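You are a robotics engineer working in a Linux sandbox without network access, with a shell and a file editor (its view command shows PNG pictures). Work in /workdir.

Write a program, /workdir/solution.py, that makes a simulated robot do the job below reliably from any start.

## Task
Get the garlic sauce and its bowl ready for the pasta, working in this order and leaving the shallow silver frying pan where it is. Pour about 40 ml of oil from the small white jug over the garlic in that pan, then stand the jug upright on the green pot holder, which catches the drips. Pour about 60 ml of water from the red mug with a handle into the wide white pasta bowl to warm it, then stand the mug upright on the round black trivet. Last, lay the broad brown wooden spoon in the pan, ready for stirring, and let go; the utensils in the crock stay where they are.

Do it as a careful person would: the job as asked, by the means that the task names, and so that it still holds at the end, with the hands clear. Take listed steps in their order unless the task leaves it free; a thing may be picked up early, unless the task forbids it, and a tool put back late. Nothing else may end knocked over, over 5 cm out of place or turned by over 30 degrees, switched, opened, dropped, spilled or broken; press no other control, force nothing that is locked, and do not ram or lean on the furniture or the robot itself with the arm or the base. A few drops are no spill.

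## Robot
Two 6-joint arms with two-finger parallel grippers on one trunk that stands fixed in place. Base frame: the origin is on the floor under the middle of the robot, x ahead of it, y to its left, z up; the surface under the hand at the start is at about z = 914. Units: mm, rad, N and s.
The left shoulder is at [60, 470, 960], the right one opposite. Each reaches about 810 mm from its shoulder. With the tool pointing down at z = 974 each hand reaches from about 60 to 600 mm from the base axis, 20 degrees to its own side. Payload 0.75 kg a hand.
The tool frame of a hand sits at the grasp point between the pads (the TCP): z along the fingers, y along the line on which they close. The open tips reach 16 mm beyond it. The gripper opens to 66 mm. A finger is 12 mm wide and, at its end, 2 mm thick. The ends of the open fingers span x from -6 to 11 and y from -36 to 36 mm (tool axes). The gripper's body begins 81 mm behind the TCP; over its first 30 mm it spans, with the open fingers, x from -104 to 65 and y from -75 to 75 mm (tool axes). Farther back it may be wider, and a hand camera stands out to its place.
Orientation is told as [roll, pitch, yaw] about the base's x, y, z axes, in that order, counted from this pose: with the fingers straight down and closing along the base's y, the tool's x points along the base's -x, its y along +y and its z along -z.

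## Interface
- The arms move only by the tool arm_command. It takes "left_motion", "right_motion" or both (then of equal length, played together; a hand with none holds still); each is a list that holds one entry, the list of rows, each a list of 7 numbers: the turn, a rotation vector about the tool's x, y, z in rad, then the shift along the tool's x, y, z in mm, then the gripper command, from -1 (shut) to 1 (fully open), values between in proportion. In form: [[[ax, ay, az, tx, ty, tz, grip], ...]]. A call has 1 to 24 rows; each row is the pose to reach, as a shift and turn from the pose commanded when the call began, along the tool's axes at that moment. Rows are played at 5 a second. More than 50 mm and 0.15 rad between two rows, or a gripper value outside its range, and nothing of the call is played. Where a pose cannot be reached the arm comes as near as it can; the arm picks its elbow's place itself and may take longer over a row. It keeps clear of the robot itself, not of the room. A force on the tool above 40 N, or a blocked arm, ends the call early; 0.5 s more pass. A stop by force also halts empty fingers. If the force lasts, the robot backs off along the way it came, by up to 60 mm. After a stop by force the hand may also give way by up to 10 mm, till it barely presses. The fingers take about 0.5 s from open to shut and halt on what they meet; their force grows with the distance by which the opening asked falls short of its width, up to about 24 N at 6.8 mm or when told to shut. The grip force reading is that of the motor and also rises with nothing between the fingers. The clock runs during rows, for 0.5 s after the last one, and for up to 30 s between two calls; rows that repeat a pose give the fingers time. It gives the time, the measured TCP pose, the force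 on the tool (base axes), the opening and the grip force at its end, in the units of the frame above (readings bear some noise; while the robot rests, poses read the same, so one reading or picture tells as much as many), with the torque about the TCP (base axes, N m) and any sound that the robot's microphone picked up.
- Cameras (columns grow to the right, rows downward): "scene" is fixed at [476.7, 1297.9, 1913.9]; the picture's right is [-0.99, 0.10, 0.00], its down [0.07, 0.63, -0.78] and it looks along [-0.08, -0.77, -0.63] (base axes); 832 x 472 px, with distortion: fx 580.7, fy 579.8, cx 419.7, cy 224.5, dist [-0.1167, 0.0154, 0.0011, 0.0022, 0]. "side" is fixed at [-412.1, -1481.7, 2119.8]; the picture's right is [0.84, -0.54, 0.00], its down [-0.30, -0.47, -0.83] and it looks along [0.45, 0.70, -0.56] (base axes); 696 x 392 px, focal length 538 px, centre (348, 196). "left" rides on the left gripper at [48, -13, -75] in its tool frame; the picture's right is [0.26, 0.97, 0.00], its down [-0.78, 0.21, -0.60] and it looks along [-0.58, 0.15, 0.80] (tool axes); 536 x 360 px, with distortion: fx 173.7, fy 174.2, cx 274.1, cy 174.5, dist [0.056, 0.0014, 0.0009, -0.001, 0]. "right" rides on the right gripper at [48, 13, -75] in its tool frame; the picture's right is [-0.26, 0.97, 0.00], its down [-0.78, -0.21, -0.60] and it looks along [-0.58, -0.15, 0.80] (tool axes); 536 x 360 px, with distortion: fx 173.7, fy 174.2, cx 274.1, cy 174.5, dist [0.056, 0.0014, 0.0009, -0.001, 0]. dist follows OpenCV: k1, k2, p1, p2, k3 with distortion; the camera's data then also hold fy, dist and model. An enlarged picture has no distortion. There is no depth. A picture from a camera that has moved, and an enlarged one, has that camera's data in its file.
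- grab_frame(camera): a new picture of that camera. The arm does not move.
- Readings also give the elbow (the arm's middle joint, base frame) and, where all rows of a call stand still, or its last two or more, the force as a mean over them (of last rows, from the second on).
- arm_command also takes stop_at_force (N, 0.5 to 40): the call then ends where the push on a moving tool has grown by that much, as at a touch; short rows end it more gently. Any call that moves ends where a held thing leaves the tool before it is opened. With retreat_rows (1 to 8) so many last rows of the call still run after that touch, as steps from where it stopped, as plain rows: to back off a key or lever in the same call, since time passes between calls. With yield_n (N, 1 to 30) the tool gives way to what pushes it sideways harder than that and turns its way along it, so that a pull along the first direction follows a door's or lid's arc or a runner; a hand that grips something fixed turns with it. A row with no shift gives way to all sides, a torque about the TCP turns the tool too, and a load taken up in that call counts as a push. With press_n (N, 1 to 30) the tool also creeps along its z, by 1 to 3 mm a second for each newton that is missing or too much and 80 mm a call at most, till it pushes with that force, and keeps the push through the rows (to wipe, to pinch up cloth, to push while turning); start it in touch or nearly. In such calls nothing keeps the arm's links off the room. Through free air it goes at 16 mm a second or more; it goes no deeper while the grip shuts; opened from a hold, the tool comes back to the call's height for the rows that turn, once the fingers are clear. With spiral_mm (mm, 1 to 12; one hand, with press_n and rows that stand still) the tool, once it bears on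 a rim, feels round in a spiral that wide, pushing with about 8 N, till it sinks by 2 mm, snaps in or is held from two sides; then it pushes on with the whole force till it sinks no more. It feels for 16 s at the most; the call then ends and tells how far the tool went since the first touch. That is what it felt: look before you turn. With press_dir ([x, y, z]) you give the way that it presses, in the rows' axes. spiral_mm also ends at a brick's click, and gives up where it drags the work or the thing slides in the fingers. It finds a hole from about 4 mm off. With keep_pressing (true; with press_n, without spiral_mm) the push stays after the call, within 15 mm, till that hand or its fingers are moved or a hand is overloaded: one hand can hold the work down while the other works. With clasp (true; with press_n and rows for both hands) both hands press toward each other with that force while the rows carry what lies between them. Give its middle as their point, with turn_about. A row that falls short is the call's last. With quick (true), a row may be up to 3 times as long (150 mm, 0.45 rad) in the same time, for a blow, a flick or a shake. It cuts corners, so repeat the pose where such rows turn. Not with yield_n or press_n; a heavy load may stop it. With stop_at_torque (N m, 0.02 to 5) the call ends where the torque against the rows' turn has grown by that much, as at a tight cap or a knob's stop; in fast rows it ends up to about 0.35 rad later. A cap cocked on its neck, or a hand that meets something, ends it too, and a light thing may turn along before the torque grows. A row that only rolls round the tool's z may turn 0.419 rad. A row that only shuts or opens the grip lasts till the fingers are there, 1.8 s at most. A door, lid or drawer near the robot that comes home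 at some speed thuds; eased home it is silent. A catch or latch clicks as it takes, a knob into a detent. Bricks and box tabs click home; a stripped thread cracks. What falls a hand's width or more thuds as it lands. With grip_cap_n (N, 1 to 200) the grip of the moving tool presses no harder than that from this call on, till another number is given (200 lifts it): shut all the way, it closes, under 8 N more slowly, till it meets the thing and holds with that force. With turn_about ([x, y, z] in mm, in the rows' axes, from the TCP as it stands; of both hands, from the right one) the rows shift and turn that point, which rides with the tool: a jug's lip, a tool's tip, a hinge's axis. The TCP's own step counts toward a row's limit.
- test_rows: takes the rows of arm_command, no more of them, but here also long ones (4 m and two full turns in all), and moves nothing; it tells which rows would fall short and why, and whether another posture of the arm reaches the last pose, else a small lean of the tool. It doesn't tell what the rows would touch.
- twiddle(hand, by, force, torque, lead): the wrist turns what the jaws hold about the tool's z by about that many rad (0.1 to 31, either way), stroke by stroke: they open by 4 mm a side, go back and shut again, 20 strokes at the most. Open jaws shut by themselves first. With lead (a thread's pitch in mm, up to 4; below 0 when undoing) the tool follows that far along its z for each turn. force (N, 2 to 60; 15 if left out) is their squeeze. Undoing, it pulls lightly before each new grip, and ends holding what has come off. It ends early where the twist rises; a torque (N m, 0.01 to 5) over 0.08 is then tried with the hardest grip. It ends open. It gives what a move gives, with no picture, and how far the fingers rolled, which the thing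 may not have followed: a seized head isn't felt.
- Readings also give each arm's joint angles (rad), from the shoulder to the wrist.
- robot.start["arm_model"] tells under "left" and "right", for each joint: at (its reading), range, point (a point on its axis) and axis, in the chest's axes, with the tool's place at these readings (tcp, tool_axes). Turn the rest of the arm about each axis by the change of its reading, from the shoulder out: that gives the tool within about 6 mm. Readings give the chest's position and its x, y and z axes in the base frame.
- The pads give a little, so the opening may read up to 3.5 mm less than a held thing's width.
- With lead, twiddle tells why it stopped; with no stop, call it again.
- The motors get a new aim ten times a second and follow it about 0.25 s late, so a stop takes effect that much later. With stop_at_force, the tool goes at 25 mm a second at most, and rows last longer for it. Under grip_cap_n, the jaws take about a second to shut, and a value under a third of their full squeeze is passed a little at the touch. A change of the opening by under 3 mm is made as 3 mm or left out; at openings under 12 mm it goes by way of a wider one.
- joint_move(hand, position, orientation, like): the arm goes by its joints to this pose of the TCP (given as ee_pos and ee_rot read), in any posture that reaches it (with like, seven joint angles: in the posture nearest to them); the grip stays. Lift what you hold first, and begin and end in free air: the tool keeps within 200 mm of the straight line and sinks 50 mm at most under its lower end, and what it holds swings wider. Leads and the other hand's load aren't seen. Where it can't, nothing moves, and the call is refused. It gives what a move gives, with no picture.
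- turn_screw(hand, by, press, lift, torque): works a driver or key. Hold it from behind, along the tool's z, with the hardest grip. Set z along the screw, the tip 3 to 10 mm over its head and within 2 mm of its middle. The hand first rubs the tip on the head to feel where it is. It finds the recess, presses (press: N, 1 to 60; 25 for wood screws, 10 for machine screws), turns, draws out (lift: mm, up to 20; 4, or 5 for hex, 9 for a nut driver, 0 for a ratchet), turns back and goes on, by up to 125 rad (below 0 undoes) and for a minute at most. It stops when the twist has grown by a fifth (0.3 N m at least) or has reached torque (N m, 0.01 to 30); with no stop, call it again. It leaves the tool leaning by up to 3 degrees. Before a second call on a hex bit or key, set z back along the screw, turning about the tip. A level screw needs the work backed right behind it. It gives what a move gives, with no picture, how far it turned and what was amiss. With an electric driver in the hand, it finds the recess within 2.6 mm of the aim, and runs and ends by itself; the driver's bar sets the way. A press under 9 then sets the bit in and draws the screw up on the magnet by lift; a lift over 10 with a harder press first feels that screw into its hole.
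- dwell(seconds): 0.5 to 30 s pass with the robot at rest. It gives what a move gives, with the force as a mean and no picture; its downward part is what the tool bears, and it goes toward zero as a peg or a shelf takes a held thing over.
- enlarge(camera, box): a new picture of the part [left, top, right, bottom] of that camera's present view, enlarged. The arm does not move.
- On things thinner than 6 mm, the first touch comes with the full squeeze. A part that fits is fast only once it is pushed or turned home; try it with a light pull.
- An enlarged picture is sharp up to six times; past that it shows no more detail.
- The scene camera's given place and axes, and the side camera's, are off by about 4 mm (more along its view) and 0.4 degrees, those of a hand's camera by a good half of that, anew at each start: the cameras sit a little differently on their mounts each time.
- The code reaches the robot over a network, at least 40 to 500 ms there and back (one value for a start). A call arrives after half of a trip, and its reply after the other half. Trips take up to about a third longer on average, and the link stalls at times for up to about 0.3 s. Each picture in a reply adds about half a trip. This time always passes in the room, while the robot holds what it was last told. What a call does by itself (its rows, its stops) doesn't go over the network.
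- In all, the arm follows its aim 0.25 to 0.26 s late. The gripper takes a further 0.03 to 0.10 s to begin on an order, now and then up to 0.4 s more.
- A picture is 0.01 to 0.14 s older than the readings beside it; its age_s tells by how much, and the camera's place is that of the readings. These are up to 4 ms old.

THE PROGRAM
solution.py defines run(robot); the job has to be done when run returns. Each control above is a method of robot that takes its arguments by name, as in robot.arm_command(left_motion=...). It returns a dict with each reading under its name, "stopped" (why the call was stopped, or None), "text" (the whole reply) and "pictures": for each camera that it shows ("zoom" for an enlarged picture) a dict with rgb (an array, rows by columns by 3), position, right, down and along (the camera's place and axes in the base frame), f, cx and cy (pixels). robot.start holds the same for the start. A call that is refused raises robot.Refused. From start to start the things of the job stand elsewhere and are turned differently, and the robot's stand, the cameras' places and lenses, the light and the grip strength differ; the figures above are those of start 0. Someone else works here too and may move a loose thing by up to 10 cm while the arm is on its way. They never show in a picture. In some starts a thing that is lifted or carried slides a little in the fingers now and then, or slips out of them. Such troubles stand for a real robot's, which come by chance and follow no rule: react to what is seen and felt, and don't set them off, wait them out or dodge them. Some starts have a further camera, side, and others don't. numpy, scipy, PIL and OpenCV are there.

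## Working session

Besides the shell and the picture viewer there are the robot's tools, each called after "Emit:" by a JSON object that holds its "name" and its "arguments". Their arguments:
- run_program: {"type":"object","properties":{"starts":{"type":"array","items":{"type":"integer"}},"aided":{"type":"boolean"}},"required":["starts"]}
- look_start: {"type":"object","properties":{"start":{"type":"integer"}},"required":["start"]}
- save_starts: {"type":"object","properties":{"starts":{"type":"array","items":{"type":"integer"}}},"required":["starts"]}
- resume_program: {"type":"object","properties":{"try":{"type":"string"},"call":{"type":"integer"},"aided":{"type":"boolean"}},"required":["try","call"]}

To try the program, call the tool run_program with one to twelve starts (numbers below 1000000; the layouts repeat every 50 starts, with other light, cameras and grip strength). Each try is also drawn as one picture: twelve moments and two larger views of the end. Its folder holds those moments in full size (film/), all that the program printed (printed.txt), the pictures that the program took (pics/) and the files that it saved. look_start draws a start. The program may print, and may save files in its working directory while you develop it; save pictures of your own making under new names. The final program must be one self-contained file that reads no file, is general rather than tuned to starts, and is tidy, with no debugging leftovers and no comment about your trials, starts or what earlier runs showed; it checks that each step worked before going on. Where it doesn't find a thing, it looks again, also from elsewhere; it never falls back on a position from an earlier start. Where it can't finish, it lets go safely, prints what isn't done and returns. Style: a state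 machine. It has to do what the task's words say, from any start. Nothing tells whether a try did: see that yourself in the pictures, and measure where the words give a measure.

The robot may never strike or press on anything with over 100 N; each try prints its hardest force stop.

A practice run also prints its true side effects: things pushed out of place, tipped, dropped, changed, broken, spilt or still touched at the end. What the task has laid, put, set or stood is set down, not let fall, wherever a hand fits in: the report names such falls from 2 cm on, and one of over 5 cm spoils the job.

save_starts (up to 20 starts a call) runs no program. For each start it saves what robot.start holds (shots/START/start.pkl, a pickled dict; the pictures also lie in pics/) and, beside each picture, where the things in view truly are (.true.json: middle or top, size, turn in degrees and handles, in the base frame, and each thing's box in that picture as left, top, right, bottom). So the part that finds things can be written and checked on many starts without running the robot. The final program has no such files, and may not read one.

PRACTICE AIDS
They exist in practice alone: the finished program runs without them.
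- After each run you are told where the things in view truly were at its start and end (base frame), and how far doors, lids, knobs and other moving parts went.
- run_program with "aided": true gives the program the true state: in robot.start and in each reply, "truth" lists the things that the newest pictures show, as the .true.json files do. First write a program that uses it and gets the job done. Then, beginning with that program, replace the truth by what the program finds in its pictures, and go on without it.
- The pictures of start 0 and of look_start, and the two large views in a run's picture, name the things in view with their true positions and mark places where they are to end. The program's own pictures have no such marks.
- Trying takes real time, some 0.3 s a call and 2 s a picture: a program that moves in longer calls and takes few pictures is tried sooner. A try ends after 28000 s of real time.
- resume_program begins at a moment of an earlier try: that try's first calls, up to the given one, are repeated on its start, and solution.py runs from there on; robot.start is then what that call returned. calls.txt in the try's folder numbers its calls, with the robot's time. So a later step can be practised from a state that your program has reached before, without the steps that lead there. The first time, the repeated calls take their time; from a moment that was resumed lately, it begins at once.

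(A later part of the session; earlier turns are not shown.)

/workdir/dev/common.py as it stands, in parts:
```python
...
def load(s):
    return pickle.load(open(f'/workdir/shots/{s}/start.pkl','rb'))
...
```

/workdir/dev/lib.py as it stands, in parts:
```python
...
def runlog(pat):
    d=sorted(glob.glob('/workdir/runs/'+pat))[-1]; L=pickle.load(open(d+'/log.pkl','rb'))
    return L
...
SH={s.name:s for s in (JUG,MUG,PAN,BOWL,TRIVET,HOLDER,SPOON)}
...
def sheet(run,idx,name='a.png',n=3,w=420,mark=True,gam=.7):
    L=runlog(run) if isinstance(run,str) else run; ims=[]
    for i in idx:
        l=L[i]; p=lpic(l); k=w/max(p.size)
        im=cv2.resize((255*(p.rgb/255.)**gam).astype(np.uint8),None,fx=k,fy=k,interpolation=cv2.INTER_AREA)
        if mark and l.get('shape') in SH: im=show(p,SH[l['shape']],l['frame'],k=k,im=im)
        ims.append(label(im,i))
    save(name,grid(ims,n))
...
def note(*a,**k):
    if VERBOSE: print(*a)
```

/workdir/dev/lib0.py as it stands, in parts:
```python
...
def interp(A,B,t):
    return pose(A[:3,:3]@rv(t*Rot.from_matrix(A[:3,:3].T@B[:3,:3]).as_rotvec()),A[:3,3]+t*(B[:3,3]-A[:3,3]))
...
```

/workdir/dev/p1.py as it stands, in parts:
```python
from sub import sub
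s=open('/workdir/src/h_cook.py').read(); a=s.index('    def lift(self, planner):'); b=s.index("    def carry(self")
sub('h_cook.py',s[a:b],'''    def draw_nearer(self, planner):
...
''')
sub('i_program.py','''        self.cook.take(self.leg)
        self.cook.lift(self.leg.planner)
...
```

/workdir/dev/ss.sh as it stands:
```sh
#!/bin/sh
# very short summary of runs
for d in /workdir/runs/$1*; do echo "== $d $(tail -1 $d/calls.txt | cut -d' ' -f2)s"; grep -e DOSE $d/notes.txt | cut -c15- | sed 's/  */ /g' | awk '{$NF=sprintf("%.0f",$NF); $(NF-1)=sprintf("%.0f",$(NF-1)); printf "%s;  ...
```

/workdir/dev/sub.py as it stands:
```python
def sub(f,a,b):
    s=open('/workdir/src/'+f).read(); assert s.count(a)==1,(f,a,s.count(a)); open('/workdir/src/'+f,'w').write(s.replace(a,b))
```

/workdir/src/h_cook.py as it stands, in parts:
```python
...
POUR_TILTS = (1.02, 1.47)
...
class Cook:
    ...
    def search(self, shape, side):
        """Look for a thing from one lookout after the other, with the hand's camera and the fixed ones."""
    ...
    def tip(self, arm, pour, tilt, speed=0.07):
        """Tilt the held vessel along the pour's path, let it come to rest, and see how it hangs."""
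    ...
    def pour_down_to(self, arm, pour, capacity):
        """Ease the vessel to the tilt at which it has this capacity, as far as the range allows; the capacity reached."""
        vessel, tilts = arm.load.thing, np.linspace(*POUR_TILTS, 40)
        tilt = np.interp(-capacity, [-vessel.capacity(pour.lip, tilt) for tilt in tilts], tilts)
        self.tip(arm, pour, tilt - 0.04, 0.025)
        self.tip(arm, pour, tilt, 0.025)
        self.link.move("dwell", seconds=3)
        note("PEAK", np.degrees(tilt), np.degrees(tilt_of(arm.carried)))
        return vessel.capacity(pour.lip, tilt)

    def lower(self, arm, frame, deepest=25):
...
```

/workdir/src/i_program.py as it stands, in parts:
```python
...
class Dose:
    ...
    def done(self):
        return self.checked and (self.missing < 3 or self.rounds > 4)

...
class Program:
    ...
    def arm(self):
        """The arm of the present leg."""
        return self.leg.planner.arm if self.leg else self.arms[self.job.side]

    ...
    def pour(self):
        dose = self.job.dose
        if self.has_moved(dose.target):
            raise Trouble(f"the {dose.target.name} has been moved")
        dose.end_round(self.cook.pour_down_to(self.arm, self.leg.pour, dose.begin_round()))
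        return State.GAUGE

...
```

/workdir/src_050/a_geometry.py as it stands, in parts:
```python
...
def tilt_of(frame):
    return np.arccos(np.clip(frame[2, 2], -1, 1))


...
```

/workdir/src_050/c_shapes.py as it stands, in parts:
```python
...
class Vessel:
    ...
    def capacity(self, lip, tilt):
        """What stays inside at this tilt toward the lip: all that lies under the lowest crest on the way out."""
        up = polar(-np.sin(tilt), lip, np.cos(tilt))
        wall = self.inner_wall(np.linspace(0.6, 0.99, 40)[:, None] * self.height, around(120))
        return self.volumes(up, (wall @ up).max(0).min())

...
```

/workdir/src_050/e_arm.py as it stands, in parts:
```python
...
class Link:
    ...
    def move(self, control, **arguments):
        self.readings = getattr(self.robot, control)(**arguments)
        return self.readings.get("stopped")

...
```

Emit:
{"name": "run_program", "arguments": {"starts": [30,2,25,34,39,12], "aided": true}}

```text
start 30: the program ran to its end; ended at 996 s after 474 calls; force stops 0; side effects: none; picture: runs/052_start30/film.png
truly, at the start (base frame, mm): milk jug middle [460.0, 78.0, 964.0], turned 178.0 degrees; frying pan middle [529.0, -292.0, 978.0], turned -118.0 degrees; pot holder middle [510.0, 230.0, 920.0], turned -90.0 degrees; mug middle [656.0, 61.0, 961.0], turned -80.0 degrees; pasta bowl middle [538.0, 500.0, 936.0], turned -170.0 degrees; trivet middle [710.0, 230.0, 923.0], turned -90.0 degrees; wooden spoon middle [688.0, -594.0, 943.0], turned -90.0 degrees; oven knob middle [403.0, -417.0, 838.0], turned to 0.0 degrees (shut 0.0, open 265.0); front right burner knob middle [403.0, -619.0, 838.0], turned to 0.0 degrees (shut 0.0, open 165.0); burner grate middle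 [572.0, -638.0, 922.0], turned -90.0 degrees; back right burner knob middle [403.0, -719.0, 838.0], turned to 0.0 degrees (shut 0.0, open 165.0); front left burner knob middle [403.0, -215.0, 838.0], turned to 0.0 degrees (shut 0.0, open 165.0); burner grate middle [572.0, -200.0, 922.0], turned -90.0 degrees
truly, at the end (base frame, mm): milk jug middle [494.0, 279.0, 973.0], turned 123.0 degrees; frying pan middle [529.0, -292.0, 978.0], turned -118.0 degrees; pot holder middle [510.0, 229.0, 920.0], turned -90.0 degrees; mug middle [701.0, 230.0, 979.0], turned 14.0 degrees; pasta bowl middle [538.0, 500.0, 936.0], turned -170.0 degrees; trivet middle [710.0, 230.0, 923.0], turned -90.0 degrees; wooden spoon middle [565.0, -127.0, 981.0], turned 96.0 degrees
truly, parts that move: oven knob turns from 0 (shut) to 265 (open) degrees: 0 at the start, 0 to 0 on the way, 0 at the end; front right burner knob turns from 0 (shut) to 165 (open) degrees: 0 at the start, 0 to 0 on the way, 0 at the end; back right burner knob turns from 0 (shut) to 165 (open) degrees: 0 at the start, 0 to 0 on the way, 0 at the end; front left burner knob turns from 0 (shut) to 165 (open) degrees: 0 at the start, 0 to 0 on the way, 0 at the end; back left burner knob turns from 0 (shut) to 165 (open) degrees: 0 at the start, 0 to 0 on the way, 0 at the end; top drawer slides from 0 (shut) to 575 (open) mm: 0 at the start, 0 to 0 on the way, 0 at the end; second drawer slides from 0 (shut) to 575 (open) mm: 0 at the start, 0 to 0 on the way, 0 at the end
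TAKE: the right arm stopped in row 4 (right hand): the held thing left the tool; the commanded pose is now the measured one
PLACE: the spoon is not where it was
PLAN: no way was found for the spoon
PLAN: no way was found for the spoon
PLAN: no way was found for the spoon
PLAN: no way was found for the spoon
PLAN: no way was found for the spoon
PLAN: no way was found for the spoon
PLAN: no way was found for the spoon
PLAN: no way was found for the spoon
PLAN: no way was found for the spoon
Not done: the spoon is not known to rest on the pan.

start 2: the program ran to its end; ended at 986 s after 448 calls; force stops 0; side effects: wooden spoon was let fall 5 cm into its place; picture: runs/052_start2/film.png
truly, at the start (base frame, mm): milk jug middle [548.0, 123.0, 964.0], turned 178.0 degrees; frying pan middle [579.0, -242.0, 978.0], turned -118.0 degrees; pot holder middle [560.0, 280.0, 920.0], turned -90.0 degrees; mug middle [711.0, 120.0, 961.0], turned 13.0 degrees; pasta bowl middle [559.0, 560.0, 936.0], turned -108.0 degrees; trivet middle [760.0, 280.0, 923.0], turned -90.0 degrees; wooden spoon middle [738.0, -544.0, 943.0], turned -90.0 degrees; front right burner knob middle [453.0, -569.0, 838.0], turned to 0.0 degrees (shut 0.0, open 165.0); oven knob middle [453.0, -367.0, 838.0], turned to 0.0 degrees (shut 0.0, open 265.0); back right burner knob middle [453.0, -669.0, 838.0], turned to 0.0 degrees (shut 0.0, open 165.0); burner grate middle [622.0, -588.0, 922.0], turned -90.0 degrees; back left burner knob middle [453.0, -65.0, 838.0], turned to 0.0 degrees (shut 0.0, open 165.0)
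truly, at the end (base frame, mm): milk jug middle [532.0, 280.0, 974.0], turned 165.0 degrees; frying pan middle [579.0, -243.0, 978.0], turned -118.0 degrees; pot holder middle [563.0, 278.0, 920.0], turned -90.0 degrees; mug middle [738.0, 270.0, 979.0], turned -46.0 degrees; pasta bowl middle [559.0, 560.0, 936.0], turned -108.0 degrees; trivet middle [760.0, 280.0, 923.0], turned -90.0 degrees; wooden spoon middle [618.0, -99.0, 970.0], turned 93.0 degrees
truly, parts that move: front right burner knob turns from 0 (shut) to 165 (open) degrees: 0 at the start, 0 to 0 on the way, 0 at the end; oven knob turns from 0 (shut) to 265 (open) degrees: 0 at the start, 0 to 0 on the way, 0 at the end; back right burner knob turns from 0 (shut) to 165 (open) degrees: 0 at the start, 0 to 0 on the way, 0 at the end; back left burner knob turns from 0 (shut) to 165 (open) degrees: 0 at the start, 0 to 0 on the way, 0 at the end; front left burner knob turns from 0 (shut) to 165 (open) degrees: 0 at the start, 0 to 0 on the way, 0 at the end; top drawer slides from 0 (shut) to 575 (open) mm: 0 at the start, 0 to 0 on the way, 0 at the end; second drawer slides from 0 (shut) to 575 (open) mm: 0 at the start, 0 to 0 on the way, 0 at the end
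PLAN: no way was found for the spoon
PLAN: no way was found for the spoon
PLAN: no way was found for the spoon
PLAN: no way was found for the spoon
PLAN: no way was found for the spoon
PLAN: no way was found for the spoon
PLAN: no way was found for the spoon
PLAN: no way was found for the spoon
PLAN: no way was found for the spoon
PLAN: no way was found for the spoon
Not done: the spoon is not known to rest on the pan.

start 25: the program ran to its end; ended at 554 s after 350 calls; force stops 0; side effects: none; picture: runs/052_start25/film.png
truly, at the start (base frame, mm): milk jug middle [380.0, 53.0, 964.0], turned 16.0 degrees; frying pan middle [429.0, -292.0, 978.0], turned -118.0 degrees; pot holder middle [410.0, 230.0, 920.0], turned -90.0 degrees; mug middle [554.0, 77.0, 961.0], turned 1.0 degrees; pasta bowl middle [413.0, 499.0, 936.0], turned -109.0 degrees; trivet middle [610.0, 230.0, 923.0], turned -90.0 degrees; wooden spoon middle [588.0, -594.0, 943.0], turned -90.0 degrees; oven knob middle [303.0, -417.0, 838.0], turned to 0.0 degrees (shut 0.0, open 265.0); burner grate middle [472.0, -638.0, 922.0], turned -90.0 degrees; front right burner knob middle [303.0, -619.0, 838.0], turned to 0.0 degrees (shut 0.0, open 165.0); burner grate middle [472.0, -200.0, 922.0], turned -90.0 degrees; back right burner knob middle [303.0, -719.0, 838.0], turned to 0.0 degrees (shut 0.0, open 165.0); front left burner knob middle [303.0, -215.0, 838.0], turned to 0.0 degrees (shut 0.0, open 165.0); back left burner knob middle [303.0, -115.0, 838.0], turned to 0.0 degrees (shut 0.0, open 165.0); stock pot lid middle [699.0, -638.0, 1094.0], turned 0.0 degrees
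truly, at the end (base frame, mm): milk jug middle [406.0, 221.0, 975.0], turned -45.0 degrees; frying pan middle [429.0, -292.0, 978.0], turned -118.0 degrees; pot holder middle [411.0, 229.0, 920.0], turned -90.0 degrees; mug middle [589.0, 253.0, 979.0], turned 38.0 degrees; pasta bowl middle [413.0, 499.0, 936.0], turned -109.0 degrees; trivet middle [610.0, 230.0, 923.0], turned -90.0 degrees; wooden spoon middle [517.0, -263.0, 972.0], turned -61.0 degrees; back right burner knob middle [303.0, -719.0, 838.0], turned to 0.0 degrees (shut 0.0, open 165.0); front right burner knob middle [303.0, -619.0, 838.0], turned to 0.0 degrees (shut 0.0, open 165.0)
truly, parts that move: oven knob turns from 0 (shut) to 265 (open) degrees: 0 at the start, 0 to 0 on the way, 0 at the end; front right burner knob turns from 0 (shut) to 165 (open) degrees: 0 at the start, 0 to 0 on the way, 0 at the end; back right burner knob turns from 0 (shut) to 165 (open) degrees: 0 at the start, 0 to 0 on the way, 0 at the end; front left burner knob turns from 0 (shut) to 165 (open) degrees: 0 at the start, 0 to 0 on the way, 0 at the end; back left burner knob turns from 0 (shut) to 165 (open) degrees: 0 at the start, 0 to 0 on the way, 0 at the end; top drawer slides from 0 (shut) to 575 (open) mm: 0 at the start, 0 to 0 on the way, 0 at the end; second drawer slides from 0 (shut) to 575 (open) mm: 0 at the start, 0 to 0 on the way, 0 at the end

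start 34: the program ran to its end; ended at 423 s after 290 calls; force stops 0; side effects: none; picture: runs/052_start34/film.png
truly, at the start (base frame, mm): milk jug middle [406.0, 217.0, 964.0], turned 17.0 degrees; frying pan middle [479.0, -142.0, 978.0], turned -118.0 degrees; pot holder middle [460.0, 380.0, 920.0], turned -90.0 degrees; mug middle [654.0, 204.0, 961.0], turned 174.0 degrees; pasta bowl middle [475.0, 640.0, 936.0], turned 161.0 degrees; trivet middle [660.0, 380.0, 923.0], turned -90.0 degrees; wooden spoon middle [638.0, -444.0, 943.0], turned -90.0 degrees; burner grate middle [522.0, -488.0, 922.0], turned -90.0 degrees; front right burner knob middle [353.0, -469.0, 838.0], turned to 0.0 degrees (shut 0.0, open 165.0); back right burner knob middle [353.0, -569.0, 838.0], turned to 0.0 degrees (shut 0.0, open 165.0); oven knob middle [353.0, -267.0, 838.0], turned to 0.0 degrees (shut 0.0, open 265.0); back left burner knob middle [353.0, 35.0, 838.0], turned to 0.0 degrees (shut 0.0, open 165.0)
truly, at the end (base frame, mm): milk jug middle [460.0, 373.0, 975.0], turned -45.0 degrees; frying pan middle [479.0, -142.0, 978.0], turned -118.0 degrees; pot holder middle [460.0, 380.0, 920.0], turned -90.0 degrees; mug middle [624.0, 391.0, 979.0], turned 165.0 degrees; pasta bowl middle [475.0, 640.0, 936.0], turned 161.0 degrees; trivet middle [660.0, 380.0, 923.0], turned -90.0 degrees; wooden spoon middle [556.0, 13.0, 972.0], turned 61.0 degrees
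truly, parts that move: front right burner knob turns from 0 (shut) to 165 (open) degrees: 0 at the start, 0 to 0 on the way, 0 at the end; back right burner knob turns from 0 (shut) to 165 (open) degrees: 0 at the start, 0 to 0 on the way, 0 at the end; oven knob turns from 0 (shut) to 265 (open) degrees: 0 at the start, 0 to 0 on the way, 0 at the end; back left burner knob turns from 0 (shut) to 165 (open) degrees: 0 at the start, 0 to 0 on the way, 0 at the end; hood light knob turns from 0 (shut) to 90 (open) degrees: 90 at the start, 90 to 90 on the way, 90 at the end; front left burner knob turns from 0 (shut) to 165 (open) degrees: 0 at the start, 0 to 0 on the way, 0 at the end; top drawer slides from 0 (shut) to 575 (open) mm: 0 at the start, 0 to 0 on the way, 0 at the end; second drawer slides from 0 (shut) to 575 (open) mm: 0 at the start, 0 to 0 on the way, 0 at the end

start 39: the program ran to its end; ended at 739 s after 421 calls; force stops 0; side effects: none; picture: runs/052_start39/film.png
truly, at the start (base frame, mm): milk jug middle [463.0, 138.0, 964.0], turned 9.0 degrees; frying pan middle [479.0, -192.0, 978.0], turned -118.0 degrees; pot holder middle [460.0, 330.0, 920.0], turned -90.0 degrees; mug middle [609.0, 161.0, 961.0], turned -102.0 degrees; pasta bowl middle [497.0, 656.0, 936.0], turned -84.0 degrees; trivet middle [660.0, 330.0, 923.0], turned -90.0 degrees; wooden spoon middle [638.0, -494.0, 943.0], turned -90.0 degrees; burner grate middle [522.0, -538.0, 922.0], turned -90.0 degrees; front right burner knob middle [353.0, -519.0, 838.0], turned to 0.0 degrees (shut 0.0, open 165.0); back right burner knob middle [353.0, -619.0, 838.0], turned to 0.0 degrees (shut 0.0, open 165.0); oven knob middle [353.0, -317.0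, 838.0], turned to 0.0 degrees (shut 0.0, open 265.0); back left burner knob middle [353.0, -15.0, 838.0], turned to 0.0 degrees (shut 0.0, open 165.0)
truly, at the end (base frame, mm): milk jug middle [452.0, 349.0, 974.0], turned 75.0 degrees; frying pan middle [479.0, -192.0, 978.0], turned -118.0 degrees; pot holder middle [461.0, 330.0, 920.0], turned -90.0 degrees; mug middle [647.0, 337.0, 979.0], turned 162.0 degrees; pasta bowl middle [497.0, 656.0, 936.0], turned -84.0 degrees; trivet middle [660.0, 330.0, 923.0], turned -90.0 degrees; wooden spoon middle [554.0, -39.0, 972.0], turned 59.0 degrees; back right burner knob middle [353.0, -619.0, 838.0], turned to 0.0 degrees (shut 0.0, open 165.0)
truly, parts that move: front right burner knob turns from 0 (shut) to 165 (open) degrees: 0 at the start, 0 to 0 on the way, 0 at the end; back right burner knob turns from 0 (shut) to 165 (open) degrees: 0 at the start, 0 to 0 on the way, 0 at the end; oven knob turns from 0 (shut) to 265 (open) degrees: 0 at the start, 0 to 0 on the way, 0 at the end; back left burner knob turns from 0 (shut) to 165 (open) degrees: 0 at the start, 0 to 0 on the way, 0 at the end; front left burner knob turns from 0 (shut) to 165 (open) degrees: 0 at the start, 0 to 0 on the way, 0 at the end; top drawer slides from 0 (shut) to 575 (open) mm: 0 at the start, 0 to 0 on the way, 0 at the end; second drawer slides from 0 (shut) to 575 (open) mm: 0 at the start, 0 to 0 on the way, 0 at the end
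POUR: the way is out of the left arm's reach

start 12: the program ran to its end; ended at 437 s after 246 calls; force stops 0; side effects: none; picture: runs/052_start12/film.png
truly, at the start (base frame, mm): milk jug middle [403.0, 198.0, 964.0], turned 164.0 degrees; frying pan middle [479.0, -142.0, 978.0], turned -118.0 degrees; pot holder middle [460.0, 380.0, 920.0], turned -90.0 degrees; mug middle [589.0, 209.0, 961.0], turned 100.0 degrees; pasta bowl middle [498.0, 722.0, 936.0], turned 5.0 degrees; trivet middle [660.0, 380.0, 923.0], turned -90.0 degrees; wooden spoon middle [638.0, -444.0, 943.0], turned -90.0 degrees; burner grate middle [522.0, -488.0, 922.0], turned -90.0 degrees; front right burner knob middle [353.0, -469.0, 838.0], turned to 0.0 degrees (shut 0.0, open 165.0); back right burner knob middle [353.0, -569.0, 838.0], turned to 0.0 degrees (shut 0.0, open 165.0); oven knob middle [353.0, -267.0, 838.0], turned to 0.0 degrees (shut 0.0, open 265.0); back left burner knob middle [353.0, 35.0, 838.0], turned to 0.0 degrees (shut 0.0, open 165.0)
truly, at the end (base frame, mm): milk jug middle [463.0, 377.0, 975.0], turned -44.0 degrees; frying pan middle [479.0, -142.0, 978.0], turned -118.0 degrees; pot holder middle [460.0, 380.0, 920.0], turned -90.0 degrees; mug middle [652.0, 387.0, 979.0], turned 120.0 degrees; pasta bowl middle [498.0, 722.0, 936.0], turned 5.0 degrees; trivet middle [660.0, 380.0, 923.0], turned -90.0 degrees; wooden spoon middle [561.0, 12.0, 972.0], turned 60.0 degrees
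truly, parts that move: front right burner knob turns from 0 (shut) to 165 (open) degrees: 0 at the start, 0 to 0 on the way, 0 at the end; back right burner knob turns from 0 (shut) to 165 (open) degrees: 0 at the start, 0 to 0 on the way, 0 at the end; oven knob turns from 0 (shut) to 265 (open) degrees: 0 at the start, 0 to 0 on the way, 0 at the end; back left burner knob turns from 0 (shut) to 165 (open) degrees: 0 at the start, 0 to 0 on the way, 0 at the end; front left burner knob turns from 0 (shut) to 165 (open) degrees: 0 at the start, 0 to 0 on the way, 0 at the end; top drawer slides from 0 (shut) to 575 (open) mm: 0 at the start, 0 to 0 on the way, 0 at the end; second drawer slides from 0 (shut) to 575 (open) mm: 0 at the start, 0 to 0 on the way, 0 at the end
```

```bash
cd /workdir; dev/ss.sh 052 1; for s in 30 2; do echo == $s; sed -n '/spoon/,$p' runs/052_start$s/notes.txt | grep -v -e 'moved?' -e 'inf None' -e STATE | cut -c1-4,10-175 | head -40; done
```

```text
== /workdir/runs/052_start12 437.1s
[84.5 82. 80. ] 0 4; [51. 46.5 44.5] 35 4; [41.5 40.5 36. ] 43 4; [136.5 133. 134. ] 0 12; [80.5 79. 79.5] 55 12; [ nan 68. 71.5] 63 12; 
== /workdir/runs/052_start2 985.8s
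[85. 85.5 85.5] 0 4; [39.5 42. 43. ] 43 -4; [121. 121.5 124. ] 0 12; [72.5 72. 71.5] 51 16; [63. 63. 61.5] 60 18; 
PLAN: no way was found for the spoon
== /workdir/runs/052_start25 553.5s
[86. 90.5 88. ] 0 4; [55. 53. 51.] 36 3; [47.5 44. 41.5] 45 2; [109.5 111. 108.5] 0 12; [55.5 52.5 52.5] 55 11; [45.5 45. 45. ] 64 10; 
== /workdir/runs/052_start30 995.9s
[77.5 77. 77.5] 0 4; [41. 39.5 40. ] 37 2; [32.5 30. 31.5] 46 0; [ nan 147.5 146.5] 0 12; [94.5 92.5 90. ] 55 12; [89. 90.5 88.5] 58 16; [88.5 88. 87. ] 60 19; [80. 80. 78.] 67 15; 
TAKE: the right arm stopped in row 4 (right hand): the held thing left the tool; the commanded pose is now the measured one
== /workdir/runs/052_start34 422.5s
[90.5 90. 84. ] 0 4; [54.5 57. 52.5] 34 5; [48.5 42. 40.5] 43 5; [98. 98. 97.] 0 12; [43.5 43.5 42. ] 55 12; [30. 30.5 30.5] 67 8; 
== /workdir/runs/052_start39 738.5s
[73.5 70. 70.5] 0 4; [43. 40. 39.5] 31 9; [27.5 24. 22.5] 46 6; [118. 117.5 116. ] 0 12; [71.5 69.5 71.5] 47 19; [59.5 61. 61.5] 58 24; [61.5 61. 58.5] 58 24; [44.5 42. 43.5] 73 14; 
POUR: the way is out of the left arm's reach
== 30
211 examine spoon [ 680. -596.  939.] 0.585 0.89 [ 679.46 -595.23  934.95] [-0.37  0.01  0.93] #177
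211 plan 1 0 9.419 right axis [-0.31 -0.17 -0.94] cam 126 place [ 607.83 -267.42  975.37] yaw 120 
211 plan 0.5 0 8.721 right axis [-0.16 -0.18 -0.97] cam 116 place [ 590.89 -274.44  975.37] yaw 105 
212 look spoon support 0.55 shift [ 0.41 -0.51  0.82 -0.89 -1.42  0.89] #178
217 look spoon support 0.54 shift [-0.04  0.29  0.13  0.18  0.97  0.34] #179
217 miss [ 0.27 -0.29 -0.26  0.64 -1.28  2.89] [-1.9, -0.2, -8.4] 
221 look spoon support 0.49 shift [ 0.3  -0.11  0.15 -0.37  0.89  1.32] #180
221 miss [ 0.5  -0.   -0.13  1.28 -2.32  2.41] [12.7, 0.7, -2.6] 
223 look spoon support 0.46 shift [-0.22  0.41  0.14 -1.27 -1.93 -0.89] #181
223 miss [ 0.14 -0.35 -0.24 -1.92 -0.66  5.52] [24.5, -0.3, 0.9] 
225 look spoon support 0.49 shift [-0.04  1.04 -0.08 -0.41 -1.19 -0.59] #182
225 miss [ 0.87 -0.4  -0.21 -2.37 -0.39  4.32] [16.3, 0.7, 4.1] 
228 look spoon support 0.50 shift [ 0.06  1.28  0.08 -0.87  0.78  0.43] #183
228 miss [ 1.13 -0.19 -0.6  -0.75 -0.65  3.02] [-4.9, 2.5, -3.9] 
229 gap 51.9 
229 in hand support 0.44 [ 0.57  0.4  -1.29] tip [55.53 -9.52 -1.44] tilt 18.5 gap 51.9 #184
230 in hand support 0.45 [-79.93  -9.6   -5.65] tip [55.65 -8.95 -4.25] tilt 101.1 gap 8.4 #185
231 in hand support 0.39 [-0.39  0.9  -1.26] tip [55.98 -6.98 -4.99] tilt 103.0 gap 8.4 #186
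231 plan 1 0 8.516 right axis [-0.48  0.82 -0.32] cam 137 place [ 572.71 -136.37  995.03] yaw -90 
231 plan 0.5 0 8.141 right axis [-0.48  0.82 -0.32] cam 137 place [ 572.71 -136.37  995.03] yaw -90 
231 plan 0 0 6.006 right axis [-0.48  0.82 -0.32] cam 137 place [ 607.83 -145.78  989.85] yaw -120 
231 plan -0.5 0 5.706 right axis [-0.48  0.82 -0.32] cam 137 place [ 607.83 -145.78  989.85] yaw -120 
234 in hand support 0.40 [  0.62  -2.33 -24.27] tip [57.12 -0.44 -4.93] tilt 68.5 gap 8.0 #187
236 laid [ 0.36  2.04 11.52] 8.0 
238 look spoon support 0.25 shift [   8.16 -176.79  -22.52   -1.51  -11.58  -26.55] #191
244 lie 0.216 
244 lie 0.158 
244 lie 0.157 
244 lie 0.155 
244 examine spoon [555.53 -25.75 939.  ] 0.259 0.226 [561.21   6.07 950.92] [0.68 0.16 0.71] #195
244 examine spoon [529.89 -44.28 958.69] 0.213 0.014 [556.16 -60.35 969.95] [-0.49 -0.15 -0.86] #196
244 examine spoon [ 544.58 -258.69  939.  ] 0.228 0.04 [ 529.7  -303.71  930.52] [-0.35  0.16  0.92] #197
244 examine spoon [ 475.78 -144.    958.69] 0.27 0.241 [ 498.65 -152.23  963.34] [-0.19 -0.1  -0.98] #198
245 lie 0.164 
245 lie 0.157 
245 lie 0.136 
245 lie 0.125 
245 examine spoon [ 546.87 -276.43  958.69] 0.23 0.004 [ 522.86 -307.03  956.24] [-0.41 -0.11 -0.91] #200
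245 examine spoon [590. -52. 939.] 0.366 0.189 [ 604.19 -103.58  938.77] [ 0.39 -0.04 -0.92] #201
245 examine spoon [573.5  -74.14 958.69] 0.385 0.268 [ 587.57 -126.58  958.27] [ 0.   -0.17  0.98] #202
== 2
222 examine spoon [ 740. -554.  939.] 0.57 0.963 [ 734.94 -550.7   942.45] [-0.29 -0.02  0.96] #155
222 plan -0.5 0 20.125 right axis [-0.17 -0.31 -0.94] cam 116 place [ 657.83 -215.11  975.37] yaw 120 
223 look spoon support 0.61 shift [-0.15 -0.31 -0.44  0.85 -1.15 -2.4 ] #156
227 look spoon support 0.55 shift [-0.24 -0.12 -0.36  0.81 -0.23 -0.19] #157
227 miss [-0.27 -0.26  0.13  0.47  1.34  2.25] [11.0, 0.7, 4.4] 
229 look spoon support 0.53 shift [-0.02 -0.6  -0.01 -0.19 -0.05 -0.16] #158
229 miss [-0.9  -0.02  0.15 -0.49  0.24 -1.14] [-13.9, -0.6, -8.5] 
232 look spoon support 0.48 shift [-0.25 -0.22  0.57  0.54 -1.02 -0.65] #159
232 miss [-0.44  0.04 -0.72 -2.34  0.85  7.88] [-30.2, 1.4, -1.8] 
236 look spoon support 0.49 shift [-0.14 -0.08  0.43 -0.03 -0.79 -0.25] #160
236 miss [ 0.24  0.16 -0.26 -0.38 -2.5   9.  ] [-14.1, 0.4, 3.3] 
240 look spoon support 0.48 shift [ 0.18 -0.25  0.   -1.46  0.44  0.48] #161
240 miss [-0.07  0.28  0.24 -1.36 -2.12  8.41] [3.6, -0.7, 5.2] 
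244 look spoon support 0.45 shift [-0.28 -0.04 -0.05 -0.23 -1.3  -0.93] #162
244 miss [-0.2  -0.4  -0.26 -2.   -0.54  8.49] [1.7, 1.3, 9.2] 
245 gap 5.0 
245 in hand support 0.53 [ 89.61 -15.77  12.92] tip [ 66.62   3.76 -15.51] tilt 72.5 gap 5.0 #163
248 in hand support 0.46 [-0.19 -0.12 -5.21] tip [ 66.31   7.57 -16.44] tilt 73.0 gap 5.0 #164
248 plan 0.5 0 3.402 right axis [-0.36 -0.87  0.32] cam 140 place [657.83 -93.47 983.67] yaw -120 
252 in hand support 0.40 [ 6.77  8.92 38.39] tip [ 70.7   22.53 -24.94] tilt 153.4 gap 5.0 #165
254 laid [ 2.07 -1.09  4.74] 5.0 
256 look spoon support 0.48 shift [ -88.55 -154.64   -3.9     0.91   -4.1    19.9 ] #169
```

View /workdir/runs/052_start30/film.png

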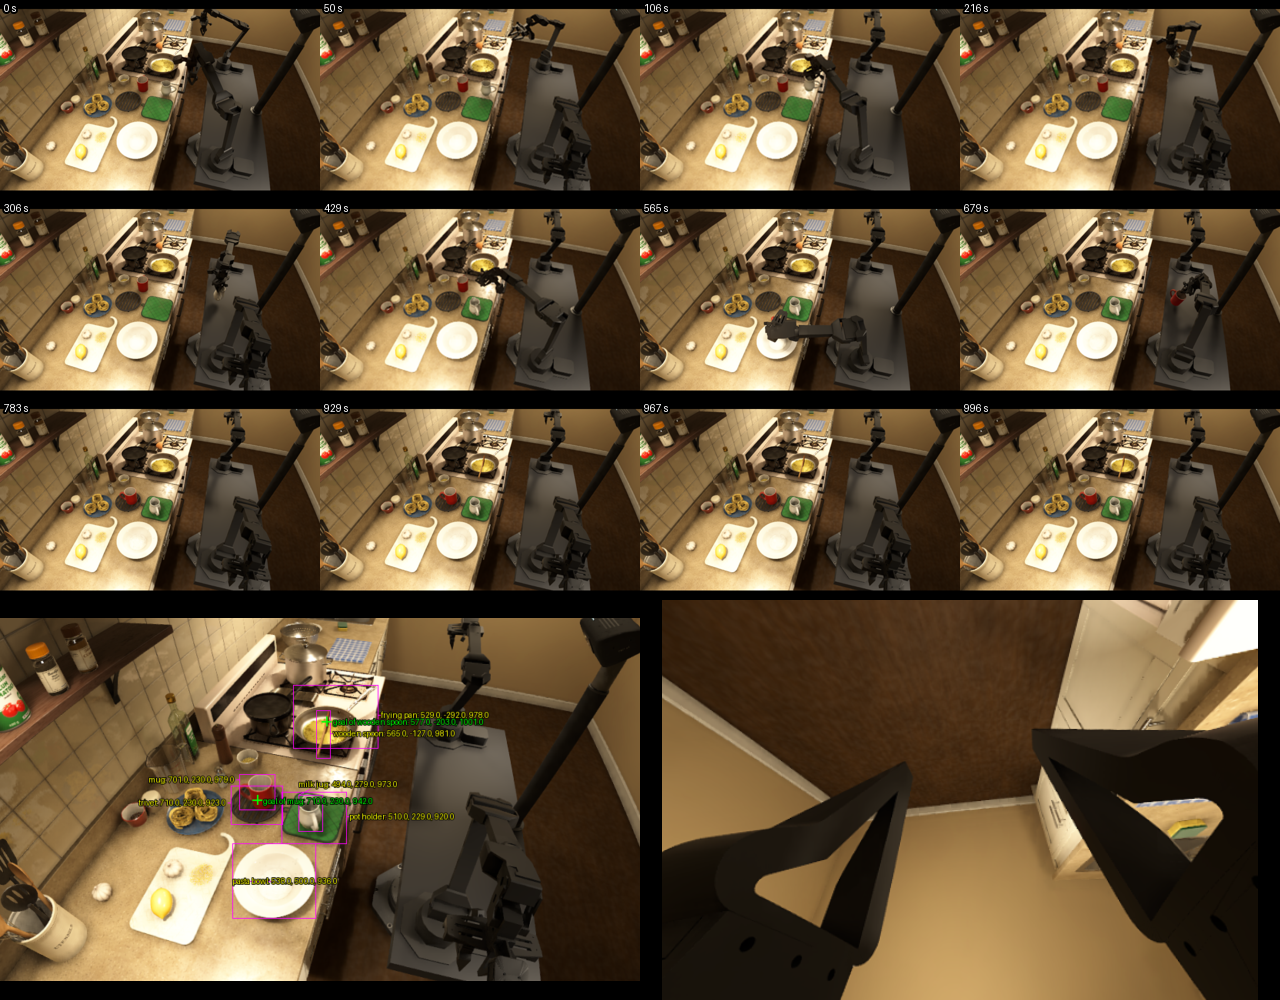

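```bash
cd /workdir; for s in 39 30; do echo == $s; grep -e PEAK -e DOSE -e 'plan .* lip' -B1 runs/052_start$s/notes.txt | grep -v -e '^--' -e ' gauge ' -e 'inf None' -e STATE | cut -c1-4,10-150 | tail -17; done; for s in 25 34 39 12; do echo == $s; sed -n '/examine spoon/,$p' runs/052_start$s/notes.txt | grep -v -e 'moved?' -e 'inf None' -e STATE | awk '/ gap [0-9.]* $/&&!/in hand/{print m; g=1} /miss/{m=$0} g||/examine|plan/{print}' | cut -c1-4,10-145 | head -12; done
```

```text
== 39
 67 in hand support 0.48 [ 0.16 -0.01 -0.09] tip [ 18.11 -20.46  80.17] tilt 83.3 gap 5.4 #60
 68 PEAK 84.225 83.225 
 71 DOSE [27.5 24.  22.5] 46.0 5.864 
113 plan 1 0 3.688  left az  -64 lean 0.60 sight 0.0 lip -180 head   84 spot [496. 679. 978.] rise 20 pull   0 place [657. 329. 932.] 
123 plan 1 0 1.464  left az  -65 lean 0.62 sight 0.0 lip -180 head   84 spot [496. 679. 978.] rise 20 pull   0 place [657. 329. 932.] 
129 DOSE [118.  117.5 116. ] 0.0 12 
132 in hand support 0.36 [ 0.41  0.93 -1.46] tip [ 18.94 -29.29  78.99] tilt 70.4 gap 7.8 #108
133 PEAK 72.089 70.326 
136 DOSE [71.5 69.5 71.5] 47.25 19.271 
138 in hand support 0.36 [ 0.98  0.51 -0.61] tip [ 19.65 -29.83  78.82] tilt 73.8 gap 7.0 #119
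139 PEAK 75.665 73.779 
142 DOSE [59.5 61.  61.5] 57.5 24.27 
144 plan 0.5 0 4.619  left az  -59 lean 0.33 sight 0.0 lip -180 head -132 spot [481. 644. 978.] rise 20 pull 140 place [623. 338. 932.] 
150 DOSE [61.5 61.  58.5] 57.5 24.27 
152 in hand support 0.38 [ 0.56 -0.01  0.32] tip [ 21.19 -30.04  81.33] tilt 77.4 gap 5.4 #146
153 PEAK 76.921 77.402 
156 DOSE [44.5 42.  43.5] 73.0 13.774 
== 30
124 plan 1 1 14.923  left az  -64 lean 0.60 sight 0.0 lip -180 head   60 spot [545. 516. 978.] rise 20 pull   0 place [ 95.   0. 833.] 
126 plan 0 0 5.253  left az  -79 lean 0.60 sight 0.0 lip -180 head   60 spot [545. 516. 978.] rise 20 pull   0 place [678. 240. 932.] 
126 plan 1 1 16.232  left az  -49 lean 0.60 sight 0.0 lip -180 head -180 spot [515. 499. 978.] rise 20 pull  70 place [ 95.   0. 833.] 
137 plan 0 0 4.515  left az  -79 lean 0.61 sight 0.0 lip -180 head   60 spot [545. 516. 978.] rise 20 pull   0 place [678. 240. 932.] 
143 DOSE [  nan 147.5 146.5] 0.0 12 
145 in hand support 0.41 [ 0.29 -0.16  0.06] tip [ 11.82 -33.75  77.93] tilt 64.9 gap 5.1 #114
146 PEAK 66.063 64.854 
149 DOSE [94.5 92.5 90. ] 54.754 11.754 
151 in hand support 0.40 [ 0.57  0.35 -0.02] tip [ 11.59 -33.89  79.14] tilt 66.3 gap 5.1 #125
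152 PEAK 67.543 66.275 
155 DOSE [89.  90.5 88.5] 58.0 16.26 
157 in hand support 0.40 [ 0.78 -0.02 -0.05] tip [ 11.62 -33.88  80.45] tilt 67.0 gap 5.1 #136
158 PEAK 68.43 66.93 
161 DOSE [88.5 88.  87. ] 59.5 19.281 
163 in hand support 0.38 [ 0.38  0.03 -0.14] tip [ 11.52 -33.97  80.75] tilt 68.0 gap 5.1 #147
164 PEAK 69.035 67.946 
167 DOSE [80. 80. 78.] 67.25 14.533 
== 25
167 examine spoon [ 590. -602.  939.] 0.556 0.841 [ 582.09 -591.97  944.39] [-0.21 -0.02  0.98] #137
167 plan 1 0 19.299 right axis [-0.32 -0.28 -0.9 ] cam 125 place [ 478.3  -277.23  970.1 ] yaw 90 
167 plan 0.5 0 18.654 right axis [-0.32 -0.28 -0.9 ] cam 125 place [ 478.3  -277.23  970.1 ] yaw 90 
167 plan 0 0 3.565 right axis [-0.3  -0.07 -0.95] cam 125 place [ 513.42 -267.82  970.1 ] yaw 120 
186 miss [-0.51 -0.03 -0.35 -1.51  0.6   6.34] [-18.4, 0.1, -0.6] 
187 gap 52.8 
187 in hand support 0.44 [-0.06  0.12 -0.53] tip [61.33 -6.9   3.46] tilt 17.6 gap 52.8 #145
188 in hand support 0.39 [-0.32 -0.24 -0.14] tip [61.51 -6.97  3.67] tilt 17.9 gap 52.8 #146
188 plan 1 0 0.438 right axis [-0.31 -0.06 -0.95] cam 130 place [ 513.42 -267.82  970.1 ] yaw 120 
190 in hand support 0.51 [-0.27 -0.03  0.1 ] tip [61.69 -6.8   3.03] tilt 9.4 gap 52.8 #147
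192 laid [ 0.29  0.44 -2.65] 52.6 
194 look spoon support 0.55 shift [-3.52 -1.39 -0.2  -1.41  2.68  0.47] #151
== 34
123 examine spoon [ 632.24 -445.85  939.  ] 0.577 0.973 [ 632.37 -444.54  937.74] [-0.39  0.07  0.92] #116
123 plan 1 0 10.979 right axis [-0.31 -0.17 -0.94] cam 125 place [560.44  12.2  983.67] yaw -120 
123 plan 0.5 0 4.922 right axis [-0.3  -0.07 -0.95] cam 125 place [560.44  12.2  975.48] yaw -120 
145 miss [ 1.1  -0.27 -1.75 -1.7  -5.05  4.65] [-14.3, -1.2, 7.8] 
146 gap 53.6 
146 in hand support 0.43 [ 0.05  1.   -1.5 ] tip [60.21 -8.28  0.41] tilt 18.8 gap 53.6 #125
147 in hand support 0.42 [ 0.32 -1.16 -0.54] tip [60.33 -7.87  0.43] tilt 18.8 gap 53.6 #126
147 plan 1 0 2.588 right axis [-0.3  -0.11 -0.95] cam 128 place [560.44  12.2  983.67] yaw -120 
150 in hand support 0.49 [ 0.33  0.01 -0.1 ] tip [59.94 -8.47  1.1 ] tilt 31.3 gap 53.6 #127
152 laid [-1.72  0.01 -2.74] 53.6 
154 look spoon support 0.52 shift [ 1.22 -1.14  0.33  1.33 -3.63 -1.05] #131
== 39
205 examine spoon [ 638. -494.  939.] 0.603 0.919 [ 632.71 -493.58  943.48] [-0.27 -0.01  0.96] #176
205 plan 1 0 21.638 right axis [-0.32 -0.28 -0.9 ] cam 124 place [506.14 -33.93 983.67] yaw -75 
205 plan 0.5 0 10.063 right axis [-0.31 -0.17 -0.94] cam 44 place [ 559.43 -162.59  975.37] yaw 120 
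205 plan 0 0 9.108 right axis [-0.31 -0.17 -0.94] cam 124 place [ 559.43 -162.59  975.37] yaw 120 
205 plan -0.5 0 3.98 right axis [-0.3  -0.07 -0.95] cam 124 place [506.14 -33.93 975.48] yaw -75 
219 miss [-0.11 -0.09 -0.04 -1.05  0.22  1.06] [-0.8, 2.4, 8.4] 
220 gap 53.7 
220 in hand support 0.43 [ 0.62 -0.14  0.  ] tip [57.88 -8.28 -2.37] tilt 19.2 gap 53.7 #182
221 in hand support 0.41 [ 0.09 -0.26 -0.09] tip [57.77 -8.12 -2.3 ] tilt 18.9 gap 53.7 #183
221 plan 1 0 1.957 right axis [-0.31 -0.09 -0.95] cam 125 place [559.43 -40.95 975.48] yaw -120 
224 in hand support 0.40 [-0.26 -0.93 -0.3 ] tip [57.92 -8.15 -2.05] tilt 17.0 gap 53.7 #184
226 laid [-0.86 -0.06 -4.62] 53.5 
== 12
102 examine spoon [ 632. -446.  939.] 0.637 0.971 [ 630.2  -445.84  937.1 ] [-0.36  0.01  0.93] #109
102 plan 1 0 10.645 right axis [-0.31 -0.17 -0.94] cam 127 place [561.02   7.82 983.67] yaw -120 
102 plan 0.5 0 5.03 right axis [-0.3  -0.07 -0.95] cam 127 place [561.02   7.82 975.48] yaw -120 
112 miss [ 0.57  0.31 -1.35 -1.08  0.14  0.83] [-6.0, -0.7, 1.4] 
113 gap 54.9 
113 in hand support 0.38 [-0.26  0.66  0.14] tip [56.42 -7.39 -1.94] tilt 19.9 gap 54.9 #114
114 in hand support 0.37 [-3.68 -0.93 -0.36] tip [60.16 -8.88 -1.04] tilt 23.5 gap 54.9 #115
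114 plan 1 0 1.68 right axis [-0.32 -0.01 -0.95] cam 131 place [561.02   7.82 975.48] yaw -120 
117 in hand support 0.45 [ 1.07  0.47 -0.12] tip [60.05 -8.7  -1.62] tilt 18.5 gap 54.9 #116
119 laid [ 0.46 -0.27 -3.72] 54.9 
121 look spoon support 0.52 shift [ 2.92 -1.45  0.73  3.33 -1.58  3.42] #120
```

```bash
cd /workdir/dev; export OMP_NUM_THREADS=1; cat > t71.py <<'E'
from lib import *
import re
R={'jug':[], 'mug':[]}
for d in sorted(glob.glob('/workdir/runs/04[3-9]*')+glob.glob('/workdir/runs/05*')):
    v=None; pk=None; out=[]
    for l in open(d+'/notes.txt'):
        w=l.split()
        if w[2]=='STATE': v=w[4]
        if w[2]=='PEAK': pk=(float(w[3]),float(w[4]))
        if w[2]=='DOSE' and pk:
            r=np.nanmedian([float(x) for x in re.search(r'\[(.*)\]',l).group(1).split()]); V=SH[v]
            c=[V.capacity(np.pi,np.radians(t)) for t in pk]; R[v].append((r-c[0],r-c[1],pk[0]-pk[1])); out.append('%s %.0f/%+.1f %3.0f %3.0f'%(v[0],pk[0],pk[1]-pk[0],r-c[0],r-c[1])); pk=None
    if out: print(d[14:],' | '.join(out))
for v in R: print(v,np.nanmean(R[v],0),np.nanstd(R[v],0))
E
python3 t71.py
```

```text
043_start3 j 74/-0.4  15  13 | j 77/-1.1 nan nan | m 74/-1.6  13   5 | m 76/-1.5  13   7
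044_start2 j 76/-0.2  -4  -5
045_start16 j 77/-0.4   2   1 | j 80/-0.5   1  -1 | m 72/-0.8  19  15 | m 76/-0.8  21  18
045_start18 j 76/-0.4   9   7 | j 78/-0.7   8   6 | m 79/-1.4  20  15 | m 83/-1.0  20  17
045_start2 j 75/+2.2  -9  -2
045_start30 j 76/-0.1  -3  -3 | m 80/-0.6   9   8 | m 82/-0.7   7   5
046_start18 j 75/-0.9  11   9 | j 78/-0.8  10   8 | m 77/-1.6  19  12 | m 81/-0.6  13  11
046_start2 j 74/-0.4   2   1
046_start24 j 78/-0.6  14  12 | j 82/-0.5   8   6 | m 71/-1.2  34  28 | m 77/-1.4  41  35 | m 80/-0.7  29  27
046_start30 j 77/-0.5   7   5 | j 80/-1.0  10   7 | j 81/-1.0   2  -0 | m 77/-0.8  16  13 | m 81/-0.9  21  18 | m 82/-1.1  18  15
048_start2 m 72/-0.7   8   5 | m 72/-0.7   8   5
051_start11 m 72/-1.0  14  10 | m 74/-0.1  13  12
051_start13 m 79/-0.5   7   5 | m 80/-0.6   5   2
051_start3 m 74/-0.9  13   9 | m 77/-1.0  15  11
051_start5 m 75/-0.2   8   7 | m 76/-1.9  10   2
051_start7 m 73/-0.1  13  13 | m 75/-0.5  13  11
051_start9 m 71/-0.7   8   5 | m 72/-0.2   5   4
052_start12 j 77/-1.0   8   4 | j 79/-0.4   8   7 | m 68/-1.0  11   6 | m 70/-1.2  10   4
052_start2 j 76/-0.9   0  -3 | m 71/-1.0  16  12 | m 74/-0.6  19  16
052_start25 j 74/-0.7   6   4 | j 76/-0.4   4   3 | m 74/-1.0   9   5 | m 76/-0.8   9   6
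052_start30 j 78/-0.7   5   3 | j 80/-0.9   2  -0 | m 66/-1.2  12   5 | m 68/-1.3  16  10 | m 68/-1.5  20  12 | m 69/-1.1  15   9
052_start34 j 75/-0.5  10   9 | j 78/-0.2   6   5 | m 77/-1.2  12   8 | m 79/-1.2   7   3
052_start39 j 79/-1.4   9   5 | j 84/-1.0   4   2 | m 72/-1.8  21  13 | m 76/-1.9  26  18 | m 77/+0.5  13  15
jug [5.34 3.86 0.55] [5.32 4.51 0.61]
mug [14.85 10.92  0.93] [7.27 6.89 0.48]/workdir/dev/t71.py:11: RuntimeWarning: All-NaN slice encountered
  r=np.nanmedian([float(x) for x in re.search(r'\[(.*)\]',l).group(1).split()]); V=SH[v]
```

```bash
cd /workdir/dev; export OMP_NUM_THREADS=1; python3 - <<'E'
from sub import sub
sub('h_cook.py','''        vessel, tilts = arm.load.thing, np.linspace(*POUR_TILTS, 40)
        tilt = np.interp(-capacity, [-vessel.capacity(pour.lip, tilt) for tilt in tilts], tilts)
        self.tip(arm, pour, tilt - 0.04, 0.025)
        self.tip(arm, pour, tilt, 0.025)
        self.link.move("dwell", seconds=3)
        note("PEAK", np.degrees(tilt), np.degrees(tilt_of(arm.carried)))
        return vessel.capacity(pour.lip, tilt)
''','''        vessel, in_tool, tilts = arm.load.thing, arm.load.in_tool, np.linspace(*POUR_TILTS, 40)
        tilt = np.interp(-capacity, [-vessel.capacity(pour.lip, tilt) for tilt in tilts], tilts)
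        self.tip(arm, pour, tilt - 0.04, 0.025)
        lag = np.clip(tilt - 0.04 - tilt_of(arm.tool @ in_tool), 0, 0.03)
        self.tip(arm, pour, tilt + lag, 0.025)
        self.link.move("dwell", seconds=3)
        note("PEAK", np.degrees(tilt), np.degrees(tilt_of(arm.carried)), np.degrees(lag))
        return vessel.capacity(pour.lip, np.clip(tilt_of(arm.carried), tilt - 0.04, tilt + 0.04))
''')
sub('i_program.py','(self.missing < 3 or self.rounds > 4)','(self.missing < 0.08 * self.amount or self.rounds > 4)')
from lib import *
a=runlog('052_start2'); b=runlog('052_start30')
sheet([a[i] for i in (162,163,164,165,169)]+[b[i] for i in (183,185,187,191)],range(9),n=3,w=500)
E
```

```text
(no output)
```

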